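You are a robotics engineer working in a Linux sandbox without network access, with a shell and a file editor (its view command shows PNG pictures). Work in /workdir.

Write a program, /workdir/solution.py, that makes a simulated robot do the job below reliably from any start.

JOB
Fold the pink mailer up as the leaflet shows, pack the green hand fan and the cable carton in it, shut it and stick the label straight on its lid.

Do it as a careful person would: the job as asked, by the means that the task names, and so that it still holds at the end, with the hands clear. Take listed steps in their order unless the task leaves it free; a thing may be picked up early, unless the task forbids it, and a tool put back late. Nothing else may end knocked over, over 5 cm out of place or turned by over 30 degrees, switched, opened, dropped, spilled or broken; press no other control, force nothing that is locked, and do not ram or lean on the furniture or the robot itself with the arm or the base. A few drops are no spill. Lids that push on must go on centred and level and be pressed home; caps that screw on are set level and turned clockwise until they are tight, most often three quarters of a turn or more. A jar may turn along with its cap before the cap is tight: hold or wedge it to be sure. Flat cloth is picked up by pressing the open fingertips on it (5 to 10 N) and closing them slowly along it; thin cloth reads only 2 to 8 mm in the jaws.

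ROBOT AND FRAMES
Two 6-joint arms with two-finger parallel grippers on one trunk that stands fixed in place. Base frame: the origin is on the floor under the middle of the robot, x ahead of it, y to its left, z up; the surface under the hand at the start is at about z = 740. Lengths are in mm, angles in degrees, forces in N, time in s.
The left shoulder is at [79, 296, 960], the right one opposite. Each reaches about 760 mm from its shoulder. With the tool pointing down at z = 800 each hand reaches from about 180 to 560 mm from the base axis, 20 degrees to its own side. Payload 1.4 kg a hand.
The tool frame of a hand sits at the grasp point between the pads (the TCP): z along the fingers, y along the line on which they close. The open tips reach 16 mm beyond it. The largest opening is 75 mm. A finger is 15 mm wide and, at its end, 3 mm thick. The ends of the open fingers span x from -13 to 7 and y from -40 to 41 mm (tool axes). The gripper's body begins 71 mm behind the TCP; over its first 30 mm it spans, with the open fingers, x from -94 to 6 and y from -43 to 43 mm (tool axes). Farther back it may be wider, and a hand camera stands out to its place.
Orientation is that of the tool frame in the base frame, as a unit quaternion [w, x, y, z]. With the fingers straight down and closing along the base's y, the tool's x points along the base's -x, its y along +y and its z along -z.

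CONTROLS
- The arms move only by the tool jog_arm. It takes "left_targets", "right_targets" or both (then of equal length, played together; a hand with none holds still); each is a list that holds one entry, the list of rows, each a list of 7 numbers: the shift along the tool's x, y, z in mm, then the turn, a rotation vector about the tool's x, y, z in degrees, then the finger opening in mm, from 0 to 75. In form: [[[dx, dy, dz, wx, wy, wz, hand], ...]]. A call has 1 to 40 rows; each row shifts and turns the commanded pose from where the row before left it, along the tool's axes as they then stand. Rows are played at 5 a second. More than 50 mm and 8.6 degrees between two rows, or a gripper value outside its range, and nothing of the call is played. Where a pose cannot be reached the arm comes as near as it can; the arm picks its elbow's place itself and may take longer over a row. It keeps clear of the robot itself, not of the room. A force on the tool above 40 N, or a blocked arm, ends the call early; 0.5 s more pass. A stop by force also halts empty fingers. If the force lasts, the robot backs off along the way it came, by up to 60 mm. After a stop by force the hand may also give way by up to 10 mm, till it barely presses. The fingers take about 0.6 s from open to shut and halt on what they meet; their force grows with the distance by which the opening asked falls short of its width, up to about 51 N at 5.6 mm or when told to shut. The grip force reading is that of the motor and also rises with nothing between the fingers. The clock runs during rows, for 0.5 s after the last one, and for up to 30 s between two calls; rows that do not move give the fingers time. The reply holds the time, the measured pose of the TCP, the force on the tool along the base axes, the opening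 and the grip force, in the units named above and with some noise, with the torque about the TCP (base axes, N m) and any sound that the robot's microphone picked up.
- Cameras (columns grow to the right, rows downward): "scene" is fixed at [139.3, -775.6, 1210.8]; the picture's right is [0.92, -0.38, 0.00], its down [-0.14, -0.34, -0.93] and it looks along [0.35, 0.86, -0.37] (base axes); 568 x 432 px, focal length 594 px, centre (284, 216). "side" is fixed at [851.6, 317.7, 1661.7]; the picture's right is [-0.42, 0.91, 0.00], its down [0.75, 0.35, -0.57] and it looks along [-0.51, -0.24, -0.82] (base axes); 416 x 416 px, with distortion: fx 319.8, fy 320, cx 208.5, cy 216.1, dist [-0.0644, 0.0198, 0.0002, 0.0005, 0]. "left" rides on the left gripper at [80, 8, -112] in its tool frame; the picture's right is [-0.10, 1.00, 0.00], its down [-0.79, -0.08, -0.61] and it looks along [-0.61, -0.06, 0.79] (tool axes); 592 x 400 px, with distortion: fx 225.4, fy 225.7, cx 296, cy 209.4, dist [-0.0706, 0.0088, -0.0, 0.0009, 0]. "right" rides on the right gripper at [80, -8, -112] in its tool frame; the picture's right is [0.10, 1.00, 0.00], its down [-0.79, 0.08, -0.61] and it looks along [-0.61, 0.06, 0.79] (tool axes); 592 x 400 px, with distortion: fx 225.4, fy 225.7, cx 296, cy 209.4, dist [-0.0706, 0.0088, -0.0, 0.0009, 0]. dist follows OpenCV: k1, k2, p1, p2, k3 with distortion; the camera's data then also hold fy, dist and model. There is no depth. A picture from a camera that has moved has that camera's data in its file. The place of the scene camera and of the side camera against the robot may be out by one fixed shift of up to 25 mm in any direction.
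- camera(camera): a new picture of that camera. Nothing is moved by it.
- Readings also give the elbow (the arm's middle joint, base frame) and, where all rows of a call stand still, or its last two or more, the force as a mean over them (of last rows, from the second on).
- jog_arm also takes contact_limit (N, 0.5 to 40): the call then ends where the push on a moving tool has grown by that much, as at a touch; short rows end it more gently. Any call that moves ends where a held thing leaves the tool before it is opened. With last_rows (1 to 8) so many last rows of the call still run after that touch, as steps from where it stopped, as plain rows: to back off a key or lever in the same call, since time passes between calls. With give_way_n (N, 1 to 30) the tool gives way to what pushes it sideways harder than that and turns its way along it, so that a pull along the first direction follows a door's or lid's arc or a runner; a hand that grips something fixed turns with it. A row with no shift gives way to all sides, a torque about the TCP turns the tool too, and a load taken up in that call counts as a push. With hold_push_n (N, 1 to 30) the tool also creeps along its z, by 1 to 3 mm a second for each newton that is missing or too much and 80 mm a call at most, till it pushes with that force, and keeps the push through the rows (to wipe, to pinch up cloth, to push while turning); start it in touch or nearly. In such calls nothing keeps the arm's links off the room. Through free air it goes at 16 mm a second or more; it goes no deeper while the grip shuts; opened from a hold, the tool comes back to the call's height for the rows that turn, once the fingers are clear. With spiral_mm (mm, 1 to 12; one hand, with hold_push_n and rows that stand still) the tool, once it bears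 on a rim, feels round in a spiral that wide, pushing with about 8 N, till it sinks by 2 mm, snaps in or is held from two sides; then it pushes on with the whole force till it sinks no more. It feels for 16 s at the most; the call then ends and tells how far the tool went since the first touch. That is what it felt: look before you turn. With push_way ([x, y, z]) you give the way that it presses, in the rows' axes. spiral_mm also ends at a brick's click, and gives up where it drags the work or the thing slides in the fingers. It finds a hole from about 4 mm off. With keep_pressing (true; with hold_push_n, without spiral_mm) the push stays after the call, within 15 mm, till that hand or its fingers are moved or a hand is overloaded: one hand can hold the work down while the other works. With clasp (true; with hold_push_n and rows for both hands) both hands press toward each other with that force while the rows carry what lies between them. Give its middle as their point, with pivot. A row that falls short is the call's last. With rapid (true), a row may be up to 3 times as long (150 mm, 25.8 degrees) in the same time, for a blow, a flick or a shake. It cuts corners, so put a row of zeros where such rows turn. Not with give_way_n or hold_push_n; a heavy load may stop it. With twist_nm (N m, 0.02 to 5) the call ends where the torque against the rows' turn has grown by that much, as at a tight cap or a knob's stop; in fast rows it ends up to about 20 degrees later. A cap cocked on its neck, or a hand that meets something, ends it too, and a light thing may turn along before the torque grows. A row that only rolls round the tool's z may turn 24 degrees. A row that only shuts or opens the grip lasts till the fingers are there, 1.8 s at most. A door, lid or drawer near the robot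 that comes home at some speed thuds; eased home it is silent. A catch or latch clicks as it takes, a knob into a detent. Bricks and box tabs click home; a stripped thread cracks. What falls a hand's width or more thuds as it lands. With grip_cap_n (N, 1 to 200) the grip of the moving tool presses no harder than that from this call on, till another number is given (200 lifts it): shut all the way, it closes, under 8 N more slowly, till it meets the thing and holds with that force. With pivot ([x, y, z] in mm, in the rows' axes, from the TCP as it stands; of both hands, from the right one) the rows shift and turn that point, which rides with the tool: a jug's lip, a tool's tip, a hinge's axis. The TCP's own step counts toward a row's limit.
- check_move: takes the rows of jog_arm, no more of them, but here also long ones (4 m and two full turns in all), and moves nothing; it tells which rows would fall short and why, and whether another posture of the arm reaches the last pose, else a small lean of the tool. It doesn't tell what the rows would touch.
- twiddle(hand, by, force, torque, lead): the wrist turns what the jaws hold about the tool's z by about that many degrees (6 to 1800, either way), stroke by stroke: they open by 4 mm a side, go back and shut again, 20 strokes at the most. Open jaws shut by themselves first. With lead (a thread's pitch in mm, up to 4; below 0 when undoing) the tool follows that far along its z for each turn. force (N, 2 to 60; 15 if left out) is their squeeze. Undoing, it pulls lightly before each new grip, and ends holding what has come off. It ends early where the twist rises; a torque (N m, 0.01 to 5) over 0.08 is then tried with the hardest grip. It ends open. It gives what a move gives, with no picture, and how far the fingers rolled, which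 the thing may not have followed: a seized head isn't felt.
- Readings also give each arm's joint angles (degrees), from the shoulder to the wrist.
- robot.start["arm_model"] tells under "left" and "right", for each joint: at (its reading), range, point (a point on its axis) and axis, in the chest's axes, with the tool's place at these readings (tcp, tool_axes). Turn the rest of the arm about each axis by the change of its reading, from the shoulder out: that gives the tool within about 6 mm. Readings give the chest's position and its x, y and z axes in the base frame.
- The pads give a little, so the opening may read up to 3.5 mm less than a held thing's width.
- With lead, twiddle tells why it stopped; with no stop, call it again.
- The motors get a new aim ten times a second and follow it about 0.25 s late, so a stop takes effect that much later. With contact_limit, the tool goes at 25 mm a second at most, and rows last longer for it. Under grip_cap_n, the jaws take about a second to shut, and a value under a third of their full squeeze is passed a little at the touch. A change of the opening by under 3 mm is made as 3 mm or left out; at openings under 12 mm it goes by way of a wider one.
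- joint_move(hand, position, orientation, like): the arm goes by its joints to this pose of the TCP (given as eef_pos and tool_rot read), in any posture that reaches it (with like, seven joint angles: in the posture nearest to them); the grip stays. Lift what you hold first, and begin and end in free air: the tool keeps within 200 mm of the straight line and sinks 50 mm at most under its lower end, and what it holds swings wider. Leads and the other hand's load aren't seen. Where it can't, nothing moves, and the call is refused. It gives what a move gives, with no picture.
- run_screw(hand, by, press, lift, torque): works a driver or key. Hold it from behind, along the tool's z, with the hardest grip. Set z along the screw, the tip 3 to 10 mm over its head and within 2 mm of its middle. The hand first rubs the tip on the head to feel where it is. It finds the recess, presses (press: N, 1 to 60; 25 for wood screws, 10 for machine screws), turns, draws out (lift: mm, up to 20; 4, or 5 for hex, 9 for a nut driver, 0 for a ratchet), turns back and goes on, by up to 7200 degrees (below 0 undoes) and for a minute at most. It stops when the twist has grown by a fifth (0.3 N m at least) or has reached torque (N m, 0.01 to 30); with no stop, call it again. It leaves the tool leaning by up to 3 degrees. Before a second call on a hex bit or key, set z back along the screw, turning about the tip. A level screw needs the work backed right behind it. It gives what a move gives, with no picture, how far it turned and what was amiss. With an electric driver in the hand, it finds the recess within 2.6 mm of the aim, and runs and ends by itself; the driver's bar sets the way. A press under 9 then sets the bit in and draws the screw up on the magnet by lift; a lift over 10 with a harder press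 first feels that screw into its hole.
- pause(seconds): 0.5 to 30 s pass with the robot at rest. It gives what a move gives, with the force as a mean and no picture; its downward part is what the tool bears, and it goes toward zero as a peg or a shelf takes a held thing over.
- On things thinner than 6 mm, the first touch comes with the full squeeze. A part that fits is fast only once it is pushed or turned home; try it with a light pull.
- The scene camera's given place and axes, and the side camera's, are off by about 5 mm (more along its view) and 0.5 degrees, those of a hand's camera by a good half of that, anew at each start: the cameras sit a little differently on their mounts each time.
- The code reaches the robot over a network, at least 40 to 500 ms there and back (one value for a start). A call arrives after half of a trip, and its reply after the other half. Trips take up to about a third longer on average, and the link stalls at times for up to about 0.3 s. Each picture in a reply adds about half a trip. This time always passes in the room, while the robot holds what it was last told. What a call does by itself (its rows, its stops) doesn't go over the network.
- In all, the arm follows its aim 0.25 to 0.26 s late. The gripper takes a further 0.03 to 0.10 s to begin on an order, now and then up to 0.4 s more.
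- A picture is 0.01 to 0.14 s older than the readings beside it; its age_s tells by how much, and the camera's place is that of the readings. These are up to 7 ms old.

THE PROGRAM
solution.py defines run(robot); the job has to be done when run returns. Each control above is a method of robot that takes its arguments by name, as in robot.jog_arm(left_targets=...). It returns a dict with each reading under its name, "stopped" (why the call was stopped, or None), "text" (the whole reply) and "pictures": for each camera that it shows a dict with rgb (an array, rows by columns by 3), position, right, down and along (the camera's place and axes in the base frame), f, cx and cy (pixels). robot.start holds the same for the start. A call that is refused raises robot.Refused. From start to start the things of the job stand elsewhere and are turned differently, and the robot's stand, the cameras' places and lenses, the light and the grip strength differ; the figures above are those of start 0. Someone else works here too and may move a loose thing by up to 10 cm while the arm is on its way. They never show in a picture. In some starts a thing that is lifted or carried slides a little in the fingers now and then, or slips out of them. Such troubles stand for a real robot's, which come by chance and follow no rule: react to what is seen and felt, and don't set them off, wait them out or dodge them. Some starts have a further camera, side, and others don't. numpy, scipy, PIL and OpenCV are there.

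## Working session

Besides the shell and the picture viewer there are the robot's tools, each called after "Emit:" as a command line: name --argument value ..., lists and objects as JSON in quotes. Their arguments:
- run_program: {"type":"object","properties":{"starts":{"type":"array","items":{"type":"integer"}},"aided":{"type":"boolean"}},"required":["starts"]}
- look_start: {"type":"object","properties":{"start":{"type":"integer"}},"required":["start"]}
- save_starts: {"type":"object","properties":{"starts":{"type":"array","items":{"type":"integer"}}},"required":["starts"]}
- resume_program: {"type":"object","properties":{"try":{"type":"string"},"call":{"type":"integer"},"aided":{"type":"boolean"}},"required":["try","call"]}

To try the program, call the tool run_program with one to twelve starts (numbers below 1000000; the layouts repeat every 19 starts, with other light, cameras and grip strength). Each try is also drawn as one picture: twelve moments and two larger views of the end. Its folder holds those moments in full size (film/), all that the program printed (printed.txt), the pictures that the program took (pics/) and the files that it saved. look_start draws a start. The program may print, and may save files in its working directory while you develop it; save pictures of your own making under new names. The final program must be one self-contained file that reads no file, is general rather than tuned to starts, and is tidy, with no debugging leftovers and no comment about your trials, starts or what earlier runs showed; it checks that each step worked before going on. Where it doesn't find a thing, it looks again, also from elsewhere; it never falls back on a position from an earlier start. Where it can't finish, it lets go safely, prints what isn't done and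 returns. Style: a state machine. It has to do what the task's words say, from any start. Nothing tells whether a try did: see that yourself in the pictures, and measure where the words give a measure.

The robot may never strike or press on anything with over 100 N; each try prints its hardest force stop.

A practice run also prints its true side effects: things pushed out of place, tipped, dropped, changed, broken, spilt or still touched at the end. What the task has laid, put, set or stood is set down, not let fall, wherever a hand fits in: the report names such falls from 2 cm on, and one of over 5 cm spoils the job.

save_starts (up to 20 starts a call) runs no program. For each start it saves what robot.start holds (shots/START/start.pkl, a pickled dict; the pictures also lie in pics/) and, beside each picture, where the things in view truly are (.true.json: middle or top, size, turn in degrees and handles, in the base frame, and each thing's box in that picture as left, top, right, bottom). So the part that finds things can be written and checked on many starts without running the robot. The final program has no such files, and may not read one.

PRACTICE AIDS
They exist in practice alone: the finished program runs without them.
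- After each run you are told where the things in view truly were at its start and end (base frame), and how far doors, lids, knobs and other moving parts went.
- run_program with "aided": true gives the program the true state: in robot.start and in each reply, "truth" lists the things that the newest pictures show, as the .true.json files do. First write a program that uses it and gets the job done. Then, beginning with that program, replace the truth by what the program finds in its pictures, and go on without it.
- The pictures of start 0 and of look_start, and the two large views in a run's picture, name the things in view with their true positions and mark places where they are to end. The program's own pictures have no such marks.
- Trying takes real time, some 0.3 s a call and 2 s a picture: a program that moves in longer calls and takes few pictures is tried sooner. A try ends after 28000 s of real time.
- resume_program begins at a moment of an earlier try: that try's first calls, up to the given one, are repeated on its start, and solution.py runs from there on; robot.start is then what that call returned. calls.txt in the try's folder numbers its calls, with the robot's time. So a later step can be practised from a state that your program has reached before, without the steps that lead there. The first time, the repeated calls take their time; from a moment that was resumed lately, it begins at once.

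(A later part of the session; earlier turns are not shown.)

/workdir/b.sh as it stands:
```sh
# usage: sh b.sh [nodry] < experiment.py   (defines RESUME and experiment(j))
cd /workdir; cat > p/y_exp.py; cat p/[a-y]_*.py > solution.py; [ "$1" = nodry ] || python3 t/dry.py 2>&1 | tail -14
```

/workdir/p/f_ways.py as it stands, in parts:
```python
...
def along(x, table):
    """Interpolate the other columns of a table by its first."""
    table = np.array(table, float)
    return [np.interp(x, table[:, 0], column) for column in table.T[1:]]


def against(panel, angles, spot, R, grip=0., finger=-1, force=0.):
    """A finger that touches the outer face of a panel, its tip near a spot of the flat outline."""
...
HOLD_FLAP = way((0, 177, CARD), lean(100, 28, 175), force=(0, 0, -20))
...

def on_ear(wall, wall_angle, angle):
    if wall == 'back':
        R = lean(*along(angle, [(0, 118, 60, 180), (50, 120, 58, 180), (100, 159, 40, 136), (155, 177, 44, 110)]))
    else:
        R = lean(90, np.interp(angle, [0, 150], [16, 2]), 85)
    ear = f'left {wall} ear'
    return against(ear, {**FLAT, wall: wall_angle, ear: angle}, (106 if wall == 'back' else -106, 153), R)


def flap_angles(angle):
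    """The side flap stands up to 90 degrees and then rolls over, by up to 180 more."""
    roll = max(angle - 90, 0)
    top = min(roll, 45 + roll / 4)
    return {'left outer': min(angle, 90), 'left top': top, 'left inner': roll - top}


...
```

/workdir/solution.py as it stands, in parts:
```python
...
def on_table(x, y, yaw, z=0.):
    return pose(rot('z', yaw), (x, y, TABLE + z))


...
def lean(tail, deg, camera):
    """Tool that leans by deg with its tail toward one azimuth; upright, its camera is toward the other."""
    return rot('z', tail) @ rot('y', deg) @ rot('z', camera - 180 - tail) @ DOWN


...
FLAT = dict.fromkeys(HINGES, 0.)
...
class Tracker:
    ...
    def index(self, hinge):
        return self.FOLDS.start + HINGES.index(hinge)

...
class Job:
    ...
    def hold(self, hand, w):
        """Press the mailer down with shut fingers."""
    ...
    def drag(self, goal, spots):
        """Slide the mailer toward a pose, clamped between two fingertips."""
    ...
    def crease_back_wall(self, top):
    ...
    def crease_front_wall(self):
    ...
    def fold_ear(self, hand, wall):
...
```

```bash
cd /workdir; cat p/c_track.py p/d_plan.py p/e_arms.py
```

```text
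# ---------------------------------------------------------------- pictures

def camera_pose(pic):
    U, _, V = np.linalg.svd(np.array([pic['right'], pic['down'], pic['along']]).T)
    return pose(U @ V, pic['position'])


def project(pic, points):
    """Pixels of points given in the camera's frame."""
    z = np.maximum(points[..., 2], 1e-3)
    x, y = np.clip(points[..., 0] / z, -2.2, 2.2), np.clip(points[..., 1] / z, -2.2, 2.2)
    if 'dist' in pic:
        k1, k2, p1, p2, k3 = pic['dist']
        r2 = x * x + y * y
        f = 1 + k1 * r2 + k2 * r2 ** 2 + k3 * r2 ** 3
        x, y = x * f + 2 * p1 * x * y + p2 * (r2 + 2 * x * x), y * f + p1 * (r2 + 2 * y * y) + 2 * p2 * x * y
    return np.stack([pic['f'] * x + pic['cx'], pic.get('fy', pic['f']) * y + pic['cy']], -1)


def pinkness(rgb):
    return rgb[..., 0].astype(np.float32) - rgb[..., 1]


def edge_search(image, pixels, normals, radius):
    """Strongest fall of the image along each normal: its place, its size, the values before and after."""
    steps = np.arange(-radius - 3, radius + 3.1, .25)
    line = pixels[:, None] + steps[None, :, None] * normals[:, None]
    values = map_coordinates(image, [line[..., 1], line[..., 0]], order=1, cval=np.nan)
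    fall = np.nan_to_num(values[:, :-8] - values[:, 8:])
    best = fall[:, 8:-8].argmax(1) + 8
    rows = np.arange(len(best))
    near = best[:, None] + np.arange(-5, 6)
    weight = np.maximum(fall[rows[:, None], near] - .4 * fall[rows, best][:, None], 0) + 1e-9
    offset = (steps[4:-4][near] * weight).sum(1) / weight.sum(1)
    return pixels + offset[:, None] * normals, fall[rows, best], values[rows, best - 4], values[rows, best + 12]


def image_normals(pic, points, tangents):
    pixels = project(pic, points)
    return pixels, unit((project(pic, points + tangents) - pixels)[:, ::-1] * [1, -1])


def outline_samples():
    """Points along every panel's outline: place, outward normal, panel number, whether on a fold."""
    samples = []
    for number, (name, panel) in enumerate(PANELS.items()):
        edges = np.roll(panel.outline, -1, 0) - panel.outline
        sense = np.sign((panel.outline[:, 0] * edges[:, 1] - panel.outline[:, 1] * edges[:, 0]).sum())
        for k, (corner, edge) in enumerate(zip(panel.outline, edges)):
            length = norm(edge)
            if length > 6 and not (name.endswith('inner') and k in (3, 7)):
                normal = [*unit([edge[1], -edge[0]]) * sense, 0]
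                samples += [([*corner + t * edge, CARD / 2], normal, number, k in panel.folds)
                            for t in np.linspace(3 / length, 1 - 3 / length, max(1, int(length / 4.5)))]
    return [np.array(column) for column in zip(*samples)]


EDGE_POINTS, EDGE_NORMALS, EDGE_PANELS, EDGE_IS_FOLD = outline_samples()
FINGER_OUTLINE = np.array([[-45.1, 0, -41.2], [-10.3, 0, 10.1], [6.8, 0, 13.2], [6.8, 2.25, 13.2],
                           [7.2, 6.65, -13.7], [7.8, 23.1, -55]])


def finger_samples(width):
    """Points and tangents on the fingers' outline as the hand camera sees it."""
    points, tangents = [], []
    for s in (1, -1):
        for k, parts in ((0, np.linspace(.35, .9, 6 * (width > 20))), (2, [.5, .5]),
                         (3, np.linspace(.12, .85, 7)), (4, np.linspace(.08, .85, 12))):
            edge = FINGER_OUTLINE[k + 1] - FINGER_OUTLINE[k]
            points += [(FINGER_OUTLINE[k] + t * edge + [0, width / 2, 0]) * [1, s, 1] for t in parts]
            tangents += [unit(edge) * [s, 1, s]] * len(parts)
    return np.array(points), np.array(tangents)


def twist(A, B):
    D = B @ inv(A)
    return np.r_[cv2.Rodrigues(D[:3, :3])[0].ravel(), D[:3, 3]]


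def blank_template(yaw, step):
    image = np.zeros((int(720 / step),) * 2, np.uint8)
    for panel in PANELS.values():
        corners = (panel.outline @ rot('z', yaw)[:2, :2].T)[:, ::-1] + 360
        cv2.fillPoly(image, [np.int32(corners / step * 16)], 1, shift=4)
    return image.astype(np.float32)


def find_blank(pic, camera, step=4.):
    """x, y and yaw of the flat blank."""
    pink = pinkness(pic['rgb'])
    X, Y = np.meshgrid(np.arange(-200, 1000, step), np.arange(-700, 700, step), indexing='ij')
    points = apply(inv(camera), np.stack([X, Y, np.full_like(X, TABLE + CARD)], -1))
    pixels = project(pic, points).astype(np.float32)
    votes = cv2.remap((pink > 18).astype(np.float32) - (pink < -12), pixels[..., 0], pixels[..., 1], cv2.INTER_LINEAR)
    votes *= (np.exp(-norm(points) / 250) * (points[..., 2] > 30)).astype(np.float32)
    found = []
    for yaw in np.arange(-45, 46, 3.):
        match = cv2.matchTemplate(votes, blank_template(yaw, step), cv2.TM_CCORR)
        i = np.unravel_index(match.argmax(), match.shape)
        found.append((match[i], X[i] + 360, Y[i] + 360, yaw))
    return np.array(max(found)[1:])


class Tracker:
    """A Kalman filter over the errors of both arms and hand cameras, the mailer's pose and its folds."""
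    ARM = {'left': slice(0, 21), 'right': slice(21, 42)}
    BOX = slice(42, 48)
    FOLDS = slice(48, 48 + len(HINGES))

    def __init__(self, start):
        self.x = np.zeros(self.FOLDS.stop)
        spread = np.full(len(self.x), 1e-3)
        for part in self.ARM.values():
            self.x[part][17:] = .04, .1, .6, 1.05
            spread[part] = (1.5, 1.5, 1.5, 3, 3, 2.5,  # joint offsets
                            .25, .25, .25, 2, 2, 4,  # camera mount
                            8, 8, 4, .7, .7,  # shift and tilt of the arm's foot
                            .04, .06, .25, .3)  # sag per N m
        self.P = np.diag(spread ** 2)
        self.mounts = {h: inv(read_pose(start, h)) @ camera_pose(start['pictures'][h]) for h in HANDS}

    def index(self, hinge):
        return self.FOLDS.start + HINGES.index(hinge)

    def loosen(self, i, spread, value=None):
        self.P[i, :] = self.P[:, i] = 0
        self.P[i, i] = spread ** 2
        if value is not None:
            self.x[i] = value

    def box(self, x=None):
        b = (self.x if x is None else x)[self.BOX]
        return on_table(*b[:4]) @ pose(from_rotvec([b[4], b[5], 0]))

    def angles(self, x=None):
        return dict(zip(HINGES, (self.x if x is None else x)[self.FOLDS]))

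    @staticmethod
    def foot(hand, errors):
        R = from_rotvec([*errors[15:17], 0])
        return pose(R, shoulder(hand) - R @ shoulder(hand) + errors[12:15])

    def true_pose(self, hand, reading, x=None):
        errors = (self.x if x is None else x)[self.ARM[hand]]
        q = ik(hand, reading)
        return self.foot(hand, errors) @ fk(hand, q + errors[:6] + np.r_[0, errors[17:], 0] * gravity_torque(hand, q))

    def command(self, hand, T):
        """The reading at which the tool is truly at T."""
        errors = self.x[self.ARM[hand]]
        q = ik(hand, inv(self.foot(hand, errors)) @ T) - errors[:6]
        sag = np.r_[0, errors[17:], 0]
        return fk(hand, q - sag * gravity_torque(hand, q - sag * gravity_torque(hand, q)))

    def mount(self, hand, x=None):
        errors = (self.x if x is None else x)[self.ARM[hand]]
        return self.mounts[hand] @ pose(from_rotvec(errors[6:9]), errors[9:12])

    def camera(self, hand, reading):
        return self.true_pose(hand, reading) @ self.mount(hand)

    def update(self, hand, reading, width, pic, radii=(10, 7, 5, 3, 3), guess=None):
        n = len(self.x)
        pink, dark = pinkness(pic['rgb']), -pic['rgb'].astype(np.float32).mean(2)
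        information = np.zeros((n + 6, n + 6))
        information[:n, :n] = np.linalg.inv(self.P)
        information[n:, n:] = np.diag(np.array([.12, .12, .12, .7, .7, .5]) ** -2)
        prior = np.r_[self.x, np.zeros(6)]
        z = prior.copy()
        if guess is not None:
            z[self.BOX][:3] = guess

        def camera(z):
            T = self.true_pose(hand, reading, z)
            return pose(from_rotvec(z[n:n + 3]) @ T[:3, :3], T[:3, 3] + z[n + 3:]) @ self.mount(hand, z)

        def twists(f, indices):
            J, T = np.zeros((6, n + 6)), f(z)
            for i in indices:
                J[:, i] = twist(T, f(z + .01 * (np.arange(n + 6) == i))) / .01
            return J

        def wrenches(C, points, normals):
            pixels = project(pic, apply(inv(C), points))
            g = np.stack([((project(pic, apply(inv(C), points + .1 * e)) - pixels) * normals).sum(1) / .1
                          for e in np.eye(3)], 1)
            return np.c_[np.cross(points, g), g]

        own = np.arange(n)[self.ARM[hand]]
        by_camera = twists(camera, np.r_[own, n:n + 6])
        by_mount = twists(lambda z: self.mount(hand, z), own[6:12])
        for radius in radii:
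            C, poses = camera(z), panel_poses(self.box(z), self.angles(z))
            T = np.array(list(poses.values()))[EDGE_PANELS]
            points = np.einsum('nij,nj->ni', T[:, :3, :3], EDGE_POINTS) + T[:, :3, 3]
            outward, up = np.einsum('nij,nj->ni', T[:, :3, :3], EDGE_NORMALS), T[:, :3, 2]
            points += up * np.sign(((C[:3, 3] - points) * up).sum(1))[:, None] * CARD / 2
            seen = apply(inv(C), points)
            pixels, normals = image_normals(pic, seen, np.cross(outward, up) @ C[:3, :3])
            normals *= np.sign(((project(pic, apply(inv(C), points + outward)) - pixels) * normals).sum(1))[:, None]
            found, fall, before, after = edge_search(pink, pixels, normals, radius)
            good = (fall > 25) & (after < -8) & (before > 18) & (seen[:, 2] > 20) & ~EDGE_IS_FOLD
            W = wrenches(C, points[good], normals[good])
            error = ((pixels - found) * normals).sum(1)[good]
            J = W @ (twists(self.box, np.arange(n)[self.BOX]) - by_camera)
            for hinge in HINGES:
                axis = poses[hinge][:3, :3] @ PANELS[hinge].axis
                turn = np.radians(np.r_[axis, np.cross(apply(poses[hinge], PANELS[hinge].hinge), axis)])
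                J[:, self.index(hinge)] = W @ turn * np.array([hinge in lineage(p) for p in PANELS])[EDGE_PANELS[good]]
            sigma = np.full(len(error), max(.8, radius / 4))
            used = good.sum()

            points, tangents = finger_samples(width)
            M = self.mount(hand, z)
            pixels, normals = image_normals(pic, apply(inv(M), points), tangents @ M[:3, :3])
            found, fall, _, _ = edge_search(dark, pixels, normals, min(radius, 8))
            beyond = found + 2.5 * normals
            good = (fall > 30) & (map_coordinates(pink, beyond.T[::-1], order=1) > 18)
            error = np.r_[error, ((pixels - found) * normals).sum(1)[good]]
            J = np.r_[J, -wrenches(M, points[good], normals[good]) @ by_mount]
            sigma = np.r_[sigma, np.full(good.sum(), max(.6, radius / 4))]

            step = np.zeros(n + 6)
            for _ in range(4):
                weight = 1 / (sigma ** 2 + (error + J @ step) ** 2)
                hessian = J.T @ (J * weight[:, None]) + information
                step = -np.linalg.solve(hessian, J.T @ (error * weight) + information @ (z - prior))
            z = z + step
        self.x, self.P = z[:n], np.linalg.inv(hessian)[:n, :n]
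        return used, np.median(np.abs(error + J @ step)) if len(error) else 9.


# ---------------------------------------------------------------- clearance and free paths

class Block(NamedTuple):
    """A box-shaped obstacle: the pose of its middle and half its size."""
    pose: np.ndarray
    half: np.ndarray


def block(T, low, high):
    low, high = np.array(low, float), np.array(high, float)
    return Block(T @ shift(*(low + high) / 2), (high - low) / 2)


FURNITURE = [block(EYE, (-500, -1500, 0), (1500, 1500, TABLE)),
             block(EYE, (-200, -450, 790), (150, 450, 850)),
             block(EYE, (20, 260, 850), (100, 340, 990)),
             block(EYE, (20, -340, 850), (100, -260, 990)),
             block(EYE, (-100, -35, 850), (0, 35, 1800))]

# Balls (x, y, z, radius) that fill one finger, the tool, and the links by their joint's number.
FINGER_BALLS = np.array([(3, 1, 12, 4), (-5, 1, 11, 4), (2, 1, 3, 5), (-11, 1, 3, 5), (1, 1, -8, 6),
                         (-20, 1, -8, 6), (0, 3, -20, 8), (-15, 3, -20, 8), (-31, 3, -21, 8),
                         (-2, 6, -35, 10), (-25, 6, -35, 10), (-47, 6, -36, 10), (-6, 11, -52, 14),
                         (-31, 11, -52, 14), (-56, 11, -53, 14), (-81, 11, -58, 14)], float)
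TOOL_BALLS = np.array([(x, y, -70, 15) for x in (-82, -57, -31, -6) for y in (-33, -11, 11, 33)]
                      + [(-44, 0, z, 31) for z in (-105, -130, -155, -180)]
                      + [(x, 0, -121, 8) for x in (0, 15, 30, 45, 60)]
                      + [(87, y, -121, 18) for y in (-9, 9)], float)
LINK_BALLS = {2: np.array([(-60, 0, z, 38) for z in (40, 85, 130, 175, 215)], float),
              3: np.array([(-50, 0, 74, 34), (-80, 0, 74, 34), (0, -14, 0, 36), (0, 14, 0, 36),
                           (-42, 0, 42, 27)], float)}
NO_LOAD = np.zeros((0, 4))


def arm_balls(hand, Q, grip, load=NO_LOAD):
    """Centres (posture, ball, 3) and radii of the balls that fill an arm and what it holds."""
    joints = chain(hand, np.atleast_2d(Q))
    finger = FINGER_BALLS + [0, grip / 2, 0, 0]
    tool = np.vstack([finger, finger * [1, -1, 1, 1], TOOL_BALLS, load]) + [*WRIST_TO_TCP, 0]
    parts = {5: tool, **LINK_BALLS}
    centres = [joints[j][0][:, None] + balls[:, :3] @ joints[j][2].transpose(0, 2, 1)
               for j, balls in parts.items()]
    return np.concatenate(centres, 1), np.concatenate([balls[:, 3] for balls in parts.values()])


def mailer_blocks(base, angles):
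    blocks = []
    for name, T in panel_poses(base, angles).items():
        outline = PANELS[name].outline
        parts = [outline[[0, 2, -1]], outline[3:7]] if name.endswith('wing') else [outline]
        blocks += [block(T, (*part.min(0), 0), (*part.max(0), CARD)) for part in parts]
    return blocks


def clearances(centres, radii, blocks, other=None):
    """Distance (posture, obstacle) from the balls to each block and, last, to the other arm's balls."""
    gaps = []
    for b in blocks:
        d = np.abs((centres - b.pose[:3, 3]) @ b.pose[:3, :3]) - b.half
        gaps.append((norm(np.maximum(d, 0)) + np.minimum(d.max(-1), 0) - radii).min(-1))
    if other is not None:
        theirs = other[0][0]
        square = (centres ** 2).sum(-1)[..., None] + (theirs ** 2).sum(-1) - 2 * centres @ theirs.T
        gaps.append((np.sqrt(np.abs(square)) - radii[:, None] - other[1]).min((1, 2)))
    return np.stack(gaps, -1)


def find_path(hand, start, goal, gaps, margin=18.):
    """Postures that lead from start to goal; gaps(postures) gives their clearances."""
    def marks(Q):
        p, _, R = chain(hand, np.atleast_2d(Q))[-1]
        return np.hstack([p + R @ (WRIST_TO_TCP + v) for v in (TIP, (87, 0, -121), (-44, 0, -190))]) / 3 ** .5

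    ends = np.array([start, goal])
    end_marks, end_gaps = marks(ends), gaps(ends)

    def free(Q):
        away = norm(marks(Q)[:, None] - end_marks)
        needed = np.minimum(margin, (end_gaps - 2 + .2 * away[..., None]).min(1))
        return (gaps(Q) > needed).all(1)

    def passable(a, b):
        steps = int(max(norm(marks(a) - marks(b))[0] / 9, np.abs(a - b).max() / 3)) + 2
        return free(np.linspace(a, b, steps)).all()

    if passable(start, goal):
        return [start, goal]
    random = np.random.default_rng(0)
    nodes = []
    for end in ends:
        T = fk(hand, end)
        nodes += [ik(hand, shift(z=up) @ T @ shift(z=-back)) for up in (0, 40, 90, 160) for back in (0, 40, 90)][1:]
    for spread in (30, 60, 100):
        for _ in range(110):
            T = fk(hand, start + np.clip(random.uniform(-.3, 1.3), 0, 1) * (goal - start))
            step = random.normal((-.2, .4 * SIDE[hand], .8), .8) * spread
            nodes.append(ik(hand, shift(*step) @ T @ pose(from_rotvec(random.normal(0, spread / 8, 3)))))
    nodes = np.array(nodes)
    nodes = nodes[joint_margin(nodes) > 3]
    nodes = np.vstack([ends, nodes[free(nodes)]])
    M = marks(nodes)
    cost = 30 + norm(M[:, None] - M)
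    cost += cost ** 2 / 600
    known = set()
    for _ in range(1500):
        before = dijkstra(cost, indices=1, return_predecessors=True)[1]
        if before[0] < 0:
            break
        route = [0]
        while route[-1] != 1:
            route.append(before[route[-1]])
        for i, j in zip(route, route[1:]):
            if (i, j) not in known and not passable(nodes[i], nodes[j]):
                cost[i, j] = cost[j, i] = np.inf
                break
            known.add((i, j))
        else:
            path = [0]
            while path[-1] != 1:
                later = route[route.index(path[-1]) + 1:]
                path.append(next(j for j in later[::-1] if j == later[0] or passable(nodes[path[-1]], nodes[j])))
            return list(nodes[path])
    raise Trouble(f'no free way for the {hand} arm')


# ---------------------------------------------------------------- motion

class Arms:
    """Moves the hands through true poses, by way of the tracker's model of the arms' errors."""

    def __init__(self, robot, tracker):
        self.robot, self.tracker = robot, tracker
        self.reply = robot.start
        self.aim = {h: read_pose(self.reply, h) for h in HANDS}
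        self.grip = {h: float(np.clip(self.reply[h + '_width'], 0, 75)) for h in HANDS}
        self.load = dict.fromkeys(HANDS, NO_LOAD)

    def reading(self, hand):
        return read_pose(self.reply, hand)

    def where(self, hand):
        return self.tracker.true_pose(hand, self.reading(hand))

    def width(self, hand):
        return self.reply[hand + '_width']

    def balls(self, hand):
        return arm_balls(hand, ik(hand, self.where(hand)), self.grip[hand], self.load[hand])

    def aim_for(self, hand, w):
        """The command that gives the way's pose, led beyond it so that the soft joints exert its force."""
        T = self.tracker.command(hand, w.pose)
        if not w.force.any():
            return T
        q = ik(hand, T)
        point = apply(T @ inv(w.pose), w.point)
        torque = np.array([axis @ np.cross(point - origin, w.force) for origin, axis, _ in chain(hand, q)])
        return fk(hand, q + np.degrees(torque / 1000 / JOINT_STIFFNESS))

    def follow(self, ways, step=15., turn=5., **options):
        """Straight moves through the ways of one hand or both, by at most so much a row."""
        aims = {h: [(self.aim[h], 0)] + [(self.aim_for(h, w), w.grip) for w in ways[h]] for h in ways}
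        rows = {h: [] for h in ways}
        for legs in zip(*[zip(a, a[1:]) for a in aims.values()]):
            moves = [inv(A) @ B for (A, _), (B, _) in legs]
            n = int(max(max(norm(D[:3, 3]) / step, norm(to_rotvec(D[:3, :3])) / turn) for D in moves)) + 1
            for hand, ((A, _), (B, grip)) in zip(ways, legs):
                rows[hand] += [(blend(A, B, (i + 1) / n), grip) for i in range(n)]
        self.play(rows, **options)

    def travel(self, hand, w, blocks, step=40.):
        """Go to a way on a path that keeps clear of the blocks and of the other arm."""
        other = self.balls(OTHER[hand])
        widest = max(w.grip, self.grip[hand])

        def gaps(Q):
            return clearances(*arm_balls(hand, Q, widest, self.load[hand]), blocks, other)

        start, goal = ik(hand, self.tracker.true_pose(hand, self.aim[hand])), ik(hand, w.pose)
        if joint_margin(goal) < 0:
            raise Trouble(f'the {hand} arm cannot reach that far')
        path = [ik(hand, self.tracker.command(hand, fk(hand, q))) for q in find_path(hand, start, goal, gaps)]
        rows = []
        for a, b in zip(path, path[1:]):
            fine = [fk(hand, q) for q in np.linspace(a, b, 11)]
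            moves = [inv(A) @ B for A, B in zip(fine, fine[1:])]
            n = int(10 * max(max(norm(D[:3, 3]) / step, norm(to_rotvec(D[:3, :3])) * 5 / step) for D in moves)) + 1
            rows += [(fk(hand, q), w.grip) for q in [*np.linspace(a, b, n + 1)[1:], b]]
        self.play({hand: rows})

    def play(self, rows, **options):
        """Send (aim, opening) rows; raises Trouble if the robot ends them early."""
        for hand in rows:
            if min(joint_margin(ik(hand, T)) for T, _ in rows[hand]) < -2:
                raise Trouble(f'the {hand} arm cannot make that move')
        for i in range(0, max(map(len, rows.values())), 40):
            targets = {}
            for hand in rows:
                steps = []
                for T, grip in rows[hand][i:i + 40]:
                    D = inv(self.aim[hand]) @ T
                    steps.append([*map(float, D[:3, 3]), *map(float, to_rotvec(D[:3, :3])), float(grip)])
                    self.aim[hand], self.grip[hand] = T, grip
                targets[hand + '_targets'] = [steps]
            self.reply = self.robot.jog_arm(**targets, **options)
            if self.reply['stopped'] or 'out of reach' in self.reply['text']:
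                self.aim = {h: self.reading(h) for h in HANDS}
                raise Trouble(f"the move was stopped: {self.reply['stopped'] or 'out of reach'}")
```

```bash
cd /workdir; cat p/x_dev.py p/y_exp.py t/tool.py t/dry.py t/lg.py t/crop.py
```

```text
# ================================================================ development only
import pickle, glob, copy, os, traceback
np.set_printoptions(suppress=True, precision=1, linewidth=200)
SHORT = {h: (h[0].upper() + {'front ear': 'fe', 'back ear': 'be'}.get(h.split(' ', 1)[1], h.split()[-1][:3]) if ' ' in h else h) for h in HINGES}
LONG = {v: k for k, v in SHORT.items()}


def truth_of(reply):
    out = {}
    for t in reply.get('truth', []):
        n = t['name'].replace('pink mailer ', '')
        for a, b in ((' wall top', ' top'), (' lid wing', ' wing'), (' wall', ''), (' flap', ''), ('pink mailer', 'box'), ('green hand ', ''), ('cable ', '')):
            n = n.replace(a, b)
        out[n] = t
    return out


class Spy:
    def __init__(s, robot):
        s.robot, s.start, s.Refused, s.n, s.log, s.ang, s.seen, s.tbox, s.things, s.job, s.snaps = robot, robot.start, getattr(robot, 'Refused', Exception), 0, [], dict(FLAT), set(), None, {}, None, {}
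        s.note(robot.start)
        if RESUME: s.start = dict(s.start, pictures=pickle.load(open('/workdir/shots/2/start.pkl', 'rb'))['pictures'])

    def note(s, r):
        tr = truth_of(r); s.seen = set(tr); s.things.update(tr)
        s.ang = {k: tr[k]['now'] if k in tr and 'now' in tr[k] else s.ang[k] for k in HINGES}
        if 'box' in tr: s.tbox = [*tr['box']['centre'], wrap(tr['box']['yaw'] + 90), tr['box']['tilt']]

    def __getattr__(s, name):
        def call(**kw):
            r = getattr(s.robot, name)(**kw); s.n += 1; s.note(r); j = s.job
            ex = [x for x in r['text'].split('\n') if x and not x.startswith(('left_', 'right_', 'time', 'chest', 'stops so', 'left joints', 'right joints'))]
            if ex and name != 'camera': print('  NOTE', s.n, ex)
            s.log.append(dict(n=s.n, call=name, kw=kw if name == 'camera' else None, r=r, ang=s.ang, seen=s.seen, tbox=s.tbox, x=j.tracker.x.copy(), P=j.tracker.P.astype(np.float64) if name == 'camera' else None, aim=dict(j.arms.aim), rows=kw, arms=j.arms.reply if name == 'camera' else None))
            if name == 'camera': s.log[-1]['arms'] = {k: v for k, v in j.arms.reply.items() if k != 'pictures'}
            return r
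        return call


class Dev(Job):
    def snapshot(s, tag=''):
        spy = s.robot; skip = ('robot', 'tracker', 'arms')
        plain = lambda o: {k: ({a: b for a, b in v.items() if a != 'pictures'} if k == 'reply' else v) for k, v in o.__dict__.items() if k not in skip}
        spy.snaps[spy.n] = freeze(copy.deepcopy(dict(job=plain(s), tracker=plain(s.tracker), arms=plain(s.arms), spy={k: getattr(spy, k) for k in ('n', 'ang', 'tbox', 'things')})))
        if tag: print(f'== {tag} @{spy.n} t={s.arms.reply["time_s"]:.0f}', s.folds())

    def restore(s, run, n):
        d = thaw(pickle.load(open(glob.glob(f'/workdir/runs/{run}_*')[0] + '/snaps.pkl', 'rb'))[n])
        s.__dict__.update(d['job']); s.tracker.__dict__.update(d['tracker']); s.arms.__dict__.update(d['arms']); s.robot.__dict__.update(d['spy'])

    def folds(s, names=None):
        spy = s.robot; names = [LONG[k] for k in names.split() if k != 'box'] if names is not None else [k for k in HINGES if abs(spy.ang[k]) > 2.5]
        return ' '.join(f"{SHORT[k]}={spy.ang[k]:.0f}{'' if k in spy.seen else '?'}" for k in names) + f" box{[round(v) for v in spy.tbox] if spy.tbox else ''}"

    def show(s, hand, tag='', names=None):
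        a = s.arms; B = inv(s.box); p = apply(B @ a.where(hand), TIP); e = p - apply(B @ s.tracker.true_pose(hand, a.aim[hand]), TIP); r = lambda v: np.round(v).astype(int)
        print(f"#{s.robot.n} {tag} {hand[0]}{r(p)} e{r(e)} F{r(a.reply[hand + '_ft_force'])} w{a.width(hand):.0f}", s.folds(names)); s.snapshot()

    def look(s, hand, *need):
        "truth-assisted"
        spy, t = s.robot, s.tracker; pic = spy.camera(camera=hand)['pictures'][hand]
        for cam in ('scene', 'side'):
            if {'box', *need} - spy.seen: seen = spy.seen; spy.camera(camera=cam); spy.seen |= seen
        for k in HINGES: t.loosen(t.index(k), .4 if k in spy.seen else 5, spy.ang[k])
        tb = np.array(spy.tbox)[[0, 1, 3]] + s.bias; moved = np.abs(tb - t.x[42:45]) > [2.5, 2.5, 1.2]
        for k in range(3): t.loosen(42 + k, [1., 1., .4][k], tb[k] if moved.any() else None) if moved.any() else None
        t.P[42:45, 42:45] += np.diag([.5, .5, .2]) ** 2
        t.update(hand, s.arms.reading(hand), s.arms.width(hand), pic)
        for k in HINGES: t.x[t.index(k)] = spy.ang[k]


TUPLES = {c.__name__: c for c in (Way, Block)}
def freeze(o):
    if type(o).__name__ in TUPLES: return {'__t': type(o).__name__, 'v': freeze(list(o))}
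    if isinstance(o, dict): return {k: freeze(v) for k, v in o.items()}
    return [freeze(v) for v in o] if isinstance(o, list) else o
def thaw(o):
    if isinstance(o, dict): return TUPLES[o['__t']](*thaw(o['v'])) if '__t' in o else {k: thaw(v) for k, v in o.items()}
    return [thaw(v) for v in o] if isinstance(o, list) else o


def run(robot):
    spy = Spy(robot); j = spy.job = Dev(spy)
    if RESUME: j.restore(*RESUME); j.holding = {h: w and next(v for k, v in globals().items() if k.startswith('HOLD_') and norm(v.point - w.point) < 25) for h, w in j.holding.items()}
    try: experiment(j)
    except Trouble as e: print('TROUBLE', spy.n, e, [f.name for f in traceback.extract_tb(e.__traceback__)][1:])
    finally:
        if not DRY: j.snapshot('end'); pickle.dump(spy.log, open('log.pkl', 'wb')); pickle.dump(spy.snaps, open('snaps.pkl', 'wb'))
DRY = False
RESUME=('045',107)
def experiment(j):
    r=j.robot
    def rep(tag):
        r.camera(camera='scene'); print(tag,'front %.1f back %.1f'%(r.ang['front'],r.ang['back']),'front' in r.seen)
    for s in (3,10,30): r.pause(seconds=s); rep('rest')
    for a,f,hold in ((140,3,20),(165,7,0),(165,7,20),(175,12,2)):
        start=on_front_wall(62); j.do('left',[start.moved(shift(z=35)),start]+[on_front_wall(b,3) for b in (80,100,120,135)]+[on_front_wall(a,f)])
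        if hold: r.pause(seconds=hold)
        rep(f'over {a} {f} {hold}'); print('  ',r.ang['left front ear'],j.arms.reply['left_ft_force'])
        back=[on_front_wall(b) for b in (135,120,100,80,62)]; j.do('left',back+[back[-1].moved(shift(z=35))]); rep('  off'); r.pause(seconds=30); rep('  later')
import glob,pickle,sys,os
for _f in sorted(glob.glob('/workdir/p/[a-w]_*.py')): exec(compile(open(_f).read(),_f,'exec'))
from scipy.spatial import cKDTree, ConvexHull
np.set_printoptions(suppress=True, precision=1, linewidth=200)
SHORT = {h: (h[0].upper() + {'front ear': 'fe', 'back ear': 'be'}.get(h.split(' ', 1)[1], h.split()[-1][:3]) if ' ' in h else h) for h in HINGES}
LONG = {v: k for k, v in SHORT.items()}
def A(base=FLAT,**kw):
    a=dict(base)
    for k,v in kw.items():
        for n in HINGES:
            if SHORT[n]==k or SHORT[n][1:]==k and ' ' in n: a[n]=v
    return a
def hullpts(V,step):
    V=np.array(V,float); h=ConvexHull(V); out=[]
    for s in h.simplices:
        a,b,c=V[s]; n=int(np.ceil(max(norm(b-a),norm(c-a),norm(c-b))/step))
        out+=[a+(b-a)*i/n+(c-a)*j/n for i in range(n+1) for j in range(n+1-i)]
    out=np.array(out); _,k=np.unique(np.round(out/step*1.2),axis=0,return_index=True); return np.r_[V,out[k]]
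def boxv(x,y,z): return [(a,b,c) for a in x for b in y for c in z]
def cyl(p,q,r,n=12):
    p,q=np.array(p,float),np.array(q,float); d=unit(q-p); u=unit(np.cross(d,[.3,.5,.81])); v=np.cross(d,u)
    return [e+r*(np.cos(a)*u+np.sin(a)*v) for e in (p,q) for a in np.arange(n)*2*np.pi/n]
FING=[boxv((-8,7),(0,3),(16,))+boxv((-33,7),(0,6.6),(-14,)), boxv((-33,7),(0,6.6),(-14,))+boxv((-68,7),(0,18),(-42,)), boxv((-68,7),(0,18),(-42,))+boxv((-95,7),(0,25),(-52,-60))]
PARTS={'rail':(5,boxv((-95,7),(-46,46),(-57,-82))),'barrel':(5,cyl((-44,0,-82),(-44,0,-195),29)),'boom':(5,boxv((-15,80),(-5,5),(-116,-126))),'cam':(5,[np.array(v)@rot('y',38)+[87,0,-121] for v in boxv((-12,12),(-20,20),(-12,12))]),
 'yawm':(3,cyl((-35,0,74.4),(-97,0,74.4),30)),'pitch':(3,cyl((0,-35,0),(0,35,0),32)+boxv((-60,-30),(-25,25),(60,))),'fore':(2,cyl((-60,0,40),(-60,0,215),36))}
PP={k:hullpts(v,9 if j==5 else 14) for k,(j,v) in PARTS.items()}; FP=[hullpts(v,s) for v,s in zip(FING,(4,6,8))]
def arm_parts(h,T,w,verts=False):
    q=ik(h,T); ch=chain(h,q); Tq=fk(h,q); D=T@inv(Tq); out={}
    for k,(j,v) in PARTS.items(): out[k]=apply(D@(Tq if j==5 else pose(ch[j][2],ch[j][0])),v if verts else PP[k])
    for s in (1,-1):
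        for i in range(3): out[f'f{"+" if s>0 else "-"}{i}']=apply(T,(np.array(FING[i] if verts else FP[i])+[0,w/2,0])*[1,s,1])
    return out
def box_dist(P,lo,hi):
    d=np.maximum(np.array(lo)-P,P-np.array(hi)); return norm(np.maximum(d,0))+np.minimum(d.max(1),0)
def seg_dist(P,a,b):
    t=np.clip((P-a)@(b-a)/((b-a)@(b-a)),0,1); return norm(P-a-t[:,None]*(b-a))
def body_gap(h,T,w):
    P=arm_parts(h,T,w); ch=chain(h,ik(h,T)); V=np.vstack([v for k,v in P.items() if k!='fore']); sh=shoulder(h)
    return min(min((box_dist(v,(-200,-450,790),(150,450,850)).min(),k) for k,v in P.items()),(seg_dist(V,sh-[0,0,110],sh).min()-40,'foot'),(seg_dist(V,ch[1][0],ch[2][0]).min()-35,'upper'))
def pair_dist(A,B):
    kb=list(B); t=cKDTree(np.vstack([B[k] for k in kb])); ib=np.repeat(np.arange(len(kb)),[len(B[k]) for k in kb]); best=(99,'','')
    for k,P in A.items():
        d,i=t.query(P,distance_upper_bound=99); j=d.argmin()
        if d[j]<best[0]: best=(d[j],k,kb[ib[i[j]]])
    return best
def poly_dist(poly,p):
    a=poly[None]; e=np.roll(poly,-1,0)[None]-a; d=p[:,None]-a
    t=np.clip((d*e).sum(2)/(e*e).sum(2),0,1); return norm(d-t[...,None]*e).min(1)*~inside(poly,p)
def panel_clear(parts,B,ang,skip=(),far=30):
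    "skip: panels that the fingers may touch"
    ks=[k for k in parts if k!='fore']; P=np.vstack([parts[k] for k in ks]); ib=np.repeat(np.arange(len(ks)),[len(parts[k]) for k in ks]); fin=np.array([k[:2] in('f+','f-') for k in ks])[ib]
    best=(far,'','')
    for n,T in panel_poses(B,ang).items():
        Q=(P-T[:3,3])@T[:3,:3]; po=PANELS[n].outline; m=(np.abs(Q[:,2]-1.5)<best[0]+2)&(Q[:,:2]>po.min(0)-best[0]).all(1)&(Q[:,:2]<po.max(0)+best[0]).all(1)
        if SHORT.get(n,n) in skip: m&=~fin
        if m.any():
            d=np.hypot(poly_dist(po,Q[m,:2]),np.maximum(np.abs(Q[m,2]-1.5)-1.5,0)); i=d.argmin()
            if d[i]<best[0]: best=(d[i],ks[ib[m][i]],SHORT.get(n,n))
    return best
def check(w,ang,skip=(),xs=(390,),ys=(-100,0,100),other=None):
    "left-hand way in the box frame"
    out={}
    def put(k,v): out[k]=min(out.get(k,v),v)
    for x in xs:
      for i,y in enumerate(ys):
        B=on_table(x,y,0); T=B@w.pose; q=ik('left',T); m=np.minimum(q-JOINT_RANGE[:,0],JOINT_RANGE[:,1]-q); put('lim',(m.min(),f'q{m.argmin()} y{y}'))
        if m.min()<-5: continue
        P=arm_parts('left',T,w.grip)
        put('table',min((V[:,2].min()-740,k) for k,V in P.items() if k[-1]!='0'))
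        g=body_gap('left',T,w.grip); put('body',(g[0]-14,g[1]))
        if i in (0,len(ys)-1) and x==xs[0]: put('card',panel_clear(P,B,ang,skip))
        if other is not None and i==len(ys)//2: put('hand',pair_dist(P,arm_parts('right',B@other.mirrored().pose,other.grip)))
    return out
def fmt(o): return '; '.join(f"{k} {v[0]:.0f} {' '.join(v[1:])}" for k,v in o.items() if v[0]<25)
def worst(o): return min(v[0] for v in o.values())
def faces_of(V):
    V=np.array(V,float); return [V[s] for s in ConvexHull(V).simplices]
def scene(B,ang,hands,extra=()):
    F=[(apply(T,np.c_[PANELS[n].outline,np.full(len(PANELS[n].outline),1.5)]),(170,160,245),True) for n,T in panel_poses(B,ang).items()]
    for h,(T,w) in hands.items():
        for k,V in arm_parts(h,T,w,True).items(): F+=[(f,(200,120,60) if h=='left' else (70,170,70),False) for f in faces_of(V)]
    for V in extra: F+=[(f,(110,110,110),False) for f in faces_of(V)]
    return F
def render(F,B,az,el,c=(0,0,70),size=(400,330),sc=.75):
    d=-np.array([cosd(el)*cosd(az),cosd(el)*sind(az),sind(el)]); r=unit(np.cross(d,[0,0,1])); R=np.c_[r,np.cross(d,r),d]
    W,Hh=size; im=np.full((Hh,W,3),235,np.uint8); Z=np.full((Hh,W),1e9)
    for P,col,edge in F:
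        Q=(apply(inv(B),P)-c)@R*sc+[W/2,Hh/2,0]; n=unit(np.cross(Q-Q.mean(0),np.roll(Q,-1,0)-Q.mean(0)).sum(0))
        lo=np.maximum(Q[:,:2].min(0).astype(int)-1,0); hi=np.minimum(Q[:,:2].max(0).astype(int)+2,size)
        if (hi<=lo).any(): continue
        m=np.zeros((hi-lo)[::-1],np.uint8); pts=np.int32((Q[:,:2]-lo)*16); cv2.fillPoly(m,[pts],1,shift=4)
        if edge: cv2.polylines(m,[pts],True,2,1,shift=4)
        x,y=np.meshgrid(np.arange(lo[0],hi[0]),np.arange(lo[1],hi[1])); z=np.clip(Q[0,2]-(n[0]*(x-Q[0,0])+n[1]*(y-Q[0,1]))/(n[2] if abs(n[2])>1e-3 else 1e-3),Q[:,2].min(),Q[:,2].max())-(m==2)*.8
        s=np.s_[lo[1]:hi[1],lo[0]:hi[0]]; k=(m>0)&(z<Z[s]); Z[s][k]=z[k]
        im[s][k]=np.array(col)*(.55+.45*abs(n@[.3,.5,.81])); im[s][k&(m==2)]=(40,20,90)
    return im
def sheet(ims,cols,f='/workdir/tmp/a.png'):
    ims=list(ims); H=max(i.shape[0] for i in ims); W=max(i.shape[1] for i in ims)
    ims=[np.pad(i,((0,H-i.shape[0]),(0,W-i.shape[1]),(0,0))) for i in ims]
    while len(ims)%cols: ims.append(ims[0]*0)
    cv2.imwrite(f,np.vstack([np.hstack(ims[i:i+cols]) for i in range(0,len(ims),cols)]))
def draw(states,views,B=None,cols=None,**kw):
    B=on_table(390,0,0) if B is None else B
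    sheet([render(scene(B,ang,{h:(B@(w if h=='left' else w.mirrored()).pose,w.grip) for h,w in hands.items()}),B,*v,**kw) for v in views for ang,hands in states],cols or len(states))
def load(run): return pickle.load(open(glob.glob(f'/workdir/runs/{run}*')[0]+'/log.pkl','rb'))
def optimise(f,x0,steps,n=250,seed=0):
    rng=np.random.default_rng(seed); x=np.array(x0,float); best=f(x); s=1.
    for i in range(n):
        c=x+rng.normal(0,1,len(x))*np.array(steps)*s*(rng.random(len(x))<max(.3,2/len(x))); v=f(c)
        if v>best: x,best=c,v
        s=1-.8*i/n
    return x,best
def aim_of(w,B):
    w=w.moved(B); q=ik('left',w.pose); tq=np.array([ax@np.cross(w.point-o,w.force) for o,ax,_ in chain('left',q)]); q2=q+np.degrees(tq/1000/JOINT_STIFFNESS); T=fk('left',q2)
    return norm(apply(T,TIP)-apply(w.pose,TIP)),joint_margin(q2),body_gap('left',T,w.grip)[0]
def aim_way(w,B,hand='left'):
    w=(w if hand=='left' else w.mirrored()).moved(B); q=ik(hand,w.pose); tq=np.array([ax@np.cross(w.point-o,w.force) for o,ax,_ in chain(hand,q)])
    return fk(hand,q+np.degrees(tq/1000/JOINT_STIFFNESS))
def aim_gap(w,H,B):
    "left way w, right way H: distance of the left command to the right command and to the right true pose"
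    L=arm_parts('left',aim_way(w,B),w.grip); drop=lambda P:{k:v for k,v in P.items() if k[:2] not in('f+','f-') and k not in('cam','boom')}
    return min(pair_dist(drop(L),drop(arm_parts('right',T,0))) for T in (aim_way(H,B,'right'),B@H.mirrored().pose))
import itertools
NF=2*len(FINGER_BALLS)
def scores(ways,ang,skip,xs=(365,),ys=(-100,100),other=None,cap=16,tip=0):
    "ball-model margin of many left-hand ways (box frame)"
    names=[n for n in PANELS for _ in range(2 if n.endswith('wing') else 1)]; out=np.full(len(ways),99.)
    grips=np.array([w.grip for w in ways])
    for x in xs:
      for y in ys:
        B=on_table(x,y,0); Q=np.array([ik('left',B@w.pose) for w in ways]); out=np.minimum(out,joint_margin(Q)); bl=mailer_blocks(B,ang)
        for g in set(grips):
            m=(grips==g)&(out>-5)
            if not m.any(): continue
            C,r=arm_balls('left',Q[m],g); s=clearances(C,r,FURNITURE[1:]).min(1)-12
            low=np.ones(len(r),bool); low[[i+k for i in range(6) for k in (0,NF//2)]]=False
            s=np.minimum(s,clearances(C[:,low],r[low],FURNITURE[:1])[:,0]+3)
            s=np.minimum(s,clearances(C[:,NF:],r[NF:],bl).min(1))
            s=np.minimum(s,clearances(C[:,:NF],r[:NF],[b for b,n in zip(bl,names) if SHORT.get(n,n) not in skip]).min(1)+tip)
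            if other is not None:
                o=other.mirrored().moved(B); s=np.minimum(s,clearances(C,r,[],arm_balls('right',ik('right',o.pose),o.grip))[:,0]-14)
            out[m]=np.minimum(out[m],s)
    return np.minimum(out,cap)
def best_path(keys,make,state,grid,lam=.05,keep=500,bonus=lambda k,p:0,**kw):
    "make(key,params)->way; state(key)->(angles,skip)"
    cand=list(itertools.product(*grid)); prev=None; hist=[]
    for k in keys:
        W=[make(k,p) for p in cand]; s=scores(W,*state(k),**kw); c=(kw.get('cap',16)-s)**2/8-np.array([bonus(k,p) for p in cand]); i=np.argsort(c+np.random.rand(len(c))*1e-3)[:keep]
        quat=Rotation.from_matrix([W[j].pose[:3,:3] for j in i]).as_quat(); cost=c[i]; back=None
        if prev is not None:
            d=2*np.degrees(np.arccos(np.clip(np.abs(quat@prev[0].T),0,1))); tot=prev[1]+lam*d+lam*d*d/30; back=tot.argmin(1); cost=cost+tot.min(1)
        prev=(quat,cost); hist.append((i,back,s))
    j=prev[1].argmin(); out=[]
    for k,(i,back,s) in list(zip(keys,hist))[::-1]:
        out.append((k,*[int(v) for v in cand[i[j]]],'m%.0f'%s[i[j]])); j=back[j] if back is not None else 0
    return out[::-1]
import sys,pickle,os
sys.path.insert(0,'/workdir/t'); import tool as T, numpy as np, time
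g={'__name__':'sol'}; exec(compile(open('/workdir/solution.py').read(),'solution.py','exec'),g); g['DRY']=True; worst={}
class Fake:
    def __init__(s): s.start=pickle.load(open('/workdir/shots/%s/start.pkl'%os.environ.get('S','2'),'rb')); s.t=0
    def __getattr__(s,k):
        def call(**kw):
            j=s.job; r=dict(s.start,stopped=None,text='time: 0',truth=[]); s.t+=.5+.2*max([len(v[0]) for a,v in kw.items() if a.endswith('targets')],default=0); r['time_s']=s.t
            for h in T.HANDS:
                A=s.last.get(h,j.arms.aim[h]); r[h+'_eef_pos']=A[:3,3]; r[h+'_tool_rot']=np.roll(T.Rotation.from_matrix(A[:3,:3]).as_quat(),1); r[h+'_width']=j.arms.grip[h]
            return r
        return call
fake=Fake(); fake.last={}
init=g['Dev'].__init__
def init2(s,r):
    fake.job=s; r.tbox=r.tbox or [318,-10,741,-2,0]; init(s,r)
g['Dev'].__init__=init2
follow=g['Arms'].follow; play=g['Arms'].play; travel=g['Arms'].travel
def follow2(s,ways,*a,**k):
    f=sys._getframe(1)
    while f.f_code.co_name in('do','follow2'): f=f.f_back
    w=worst.setdefault(f.f_code.co_name,dict(lim=(99,),hand=(99,),plate=(99,),table=(99,)))
    for i in range(min(map(len,ways.values()))):
        for h in ways: s_.true[h]=(ways[h][i].pose,ways[h][i].grip)
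        A={h:T.arm_parts(h,*s_.true.get(h,(s.where(h),s.grip[h]))) for h in T.HANDS}; w['hand']=min(w['hand'],T.pair_dist(A['left'],A['right']))
        for h in ways:
            q=T.ik(h,s.aim_for(h,ways[h][i])); w['lim']=min(w['lim'],(T.joint_margin(q),h[0],str(q.round())))
            w['plate']=min(w['plate'],(*T.body_gap(h,s.aim_for(h,ways[h][i]),ways[h][i].grip),h[0]))
            w['table']=min(w['table'],*[(P[:,2].min()-740,h[0],k) for k,P in A[h].items() if k[-1]!='0'])
    for h in ways: fake.last[h]=s.tracker.command(h,ways[h][-1].pose)
    follow(s,ways,*a,**k)
def travel2(s,h,w,*a,**k):
    fake.last.pop(h,0); s_.true.pop(h,0); t=time.time(); travel(s,h,w,*a,**k)
    if time.time()-t>3: print('slow plan %.0f s'%(time.time()-t),sys._getframe(2).f_code.co_name)
class s_: true={}
g['Arms'].follow=follow2; g['Arms'].travel=travel2
D=g['Dev']; D.look=lambda s,*a,**k:(s.tracker.x.__setitem__(s.tracker.index(sys._getframe(1).f_locals['hinge']),.55*(sys._getframe(1).f_locals['top']-9)) if 'back' in sys._getframe(1).f_locals and sys._getframe(1).f_code.co_name=='lift_edge' else None); D.show=lambda s,*a,**k:None; D.snapshot=lambda s,*a:None
def after(name,f):
    if not hasattr(D,name): return
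    old=getattr(D,name)
    def new(s,*a,**k):
        out=old(s,*a,**k)
        for key,v in f(*a,**k).items():
            if key=='box': s.tracker.x[42:45]=v[0,3],v[1,3],T.yaw_of(v)
            else: s.tracker.x[s.tracker.index(key)]=v
        return out
    setattr(D,name,new)
after('drag',lambda goal,*a,**k:{'box':goal}); after('lift_edge',lambda h,e,top:{e.hinge.replace('left',h):.55*(top-9)})
after('raise_wall',lambda w,t:{w:.4*t}); after('crease_back_wall',lambda:{'back':85}); after('crease_front_wall',lambda:{'front':85})
after('fold_ear',lambda h,w:{f'{h} {w} ear':80}); after('roll_side',lambda h,*a:{f'{h} outer':90,f'{h} top':90,f'{h} inner':90})
try: g['run'](fake); print('dry done, t=%.0f'%fake.t)
finally:
    for t,w in worst.items():
        bad=[f"{k} {v[0]:.0f} {' '.join(v[1:])}" for k,v in w.items() if v[0]<dict(lim=4,hand=15,plate=20,table=4)[k]]
        if bad: print(repr(t),'; '.join(bad))
from tool import *
def states(run):
    L=load(run); t=Tracker(pickle.load(open('/workdir/shots/2/start.pkl','rb'))); r=None
    for l in L:
        t.x=l['x']; r=l['arms'] or l['r']; l['T']={h:t.true_pose(h,read_pose(r,h)) for h in HANDS}; l['w']={h:r[h+'_width'] for h in HANDS}; l['B']=t.box(); l['rd']=r
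    return {l['n']:l for l in L}
if __name__=='__main__':
    S=states(sys.argv[1]); ns=eval('[%s]'%sys.argv[2])
    if sys.argv[3]=='pic':
        ims=[]
        for n in ns:
            if S[n]['call']=='camera':
                im=list(S[n]['r']['pictures'].values())[0]['rgb'][...,::-1].copy(); cv2.putText(im,str(n),(4,16),0,.6,(0,255,255),2); ims.append(cv2.resize(im,None,fx=float(sys.argv[5]),fy=float(sys.argv[5]),interpolation=cv2.INTER_AREA))
        sheet(ims,int(sys.argv[4]))
    elif sys.argv[3]=='txt':
        for n in ns:
            l=S[n]; print(n,l['call'],'%.1f'%l['rd']['time_s'],*[f"{h[0]}{apply(inv(l['B'])@l['T'][h],TIP).round()}" for h in HANDS],*[f"{SHORT[k]}={v:.0f}" for k,v in l['ang'].items() if abs(v)>2 and k in l['seen']],l['tbox'],l['x'][42:45])
    else:
        kw=eval('dict(%s)'%sys.argv[4]) if len(sys.argv)>4 else {}; ims=[]
        for v in eval(sys.argv[3]):
            for n in ns:
                l=S[n]; im=render(scene(l['B'],l['ang'],{h:(l['T'][h],l['w'][h]) for h in HANDS},[boxv((50,150),(-450,450),(790,850))]),l['B'],*v,**kw); cv2.putText(im,str(n),(4,14),0,.5,(0,0,0),1); ims.append(im)
        sheet(ims,len(ns))
from tool import *
L={l['n']:l for l in load(sys.argv[1])}; ns=eval('[%s]'%sys.argv[2]); x0,y0,x1,y1=eval(sys.argv[3]); sc=float(sys.argv[5]); ims=[]
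for n in ns:
    im=cv2.resize(list(L[n]['r']['pictures'].values())[0]['rgb'][y0:y1,x0:x1,::-1],None,fx=sc,fy=sc,interpolation=cv2.INTER_CUBIC); cv2.putText(im,str(n),(4,16),0,.6,(0,255,255),2); ims.append(im)
sheet(ims,int(sys.argv[4]))
```

```bash
cd /workdir; python3 - <<'E'
s=open('p/f_ways.py').read()
old=s[s.index("def on_ear("):s.index("def flap_angles")]
new='''def on_ear(wall, wall_angle, angle):
    if wall == 'back':
        R = lean(*along(angle, [(0, 130, 60, 210), (30, 140, 60, 210), (60, 150, 54, 210), (90, 180, 48, 210),
                                (145, 180, 48, 210), (165, 180, 54, 210)]))
    else:
        R = lean(*along(angle, [(145, 120, 18, 75), (165, 80, 12, 75)]))
    ear = f'left {wall} ear'
    return against(ear, {**FLAT, wall: wall_angle, ear: angle}, (108 if wall == 'back' else -106, 153), R)


'''
open('p/f_ways.py','w').write(s.replace(old,new))
E
grep -n "experiment" -A14 runs/045_start2/solution.py 2>/dev/null | tail -22; ls runs/045_start2 | head -20
sh b.sh <<'E'
RESUME=('045',71)
def experiment(j):
    j.hold('right',HOLD_FLAP)
    j.crease_back_wall()
    j.drag(on_table(365,20,0),[(0,267),(-30,267),(30,267)])
    j.hold('right',HOLD_FLAP)
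    j.crease_front_wall()
    j.fold_ear('left','back')
    j.fold_ear('left','front')
E
```

```text
1140:    try: experiment(j)
1141-    except Trouble as e: print('TROUBLE', spy.n, e, [f.name for f in traceback.extract_tb(e.__traceback__)][1:])
1142-    finally:
1143-        if not DRY: j.snapshot('end'); pickle.dump(spy.log, open('log.pkl', 'wb')); pickle.dump(spy.snaps, open('snaps.pkl', 'wb'))
1144-DRY = False
1145-RESUME=('038',44)
1146:def experiment(j):
1147-    j.hold('right',HOLD_FRONT); j.raise_wall('front',68); j.snapshot('front0')
1148-    j.hold('right',HOLD_BASE); j.raise_wall('back',80); j.snapshot('back0')
1149-    j.hold('right',HOLD_FLAP); j.crease_back_wall(150); j.snapshot('back')
1150-    j.drag(on_table(368,20,0),[(0,267)]); j.snapshot('B')
1151-    j.hold('right',HOLD_FLAP); j.crease_front_wall(); j.snapshot('front')
calls.txt
film
film.png
log.pkl
pics
printed.txt
snaps.pkl
solution.py
ease [[47, 49], [39, 42], [53, 54]]
lag [array([0., 0.]), array([0., 0.])]  box[326, 11, 741, 1, 0]
slow plan 4 s crease_front_wall
slow plan 7 s fold_ear
dry done, t=92
```

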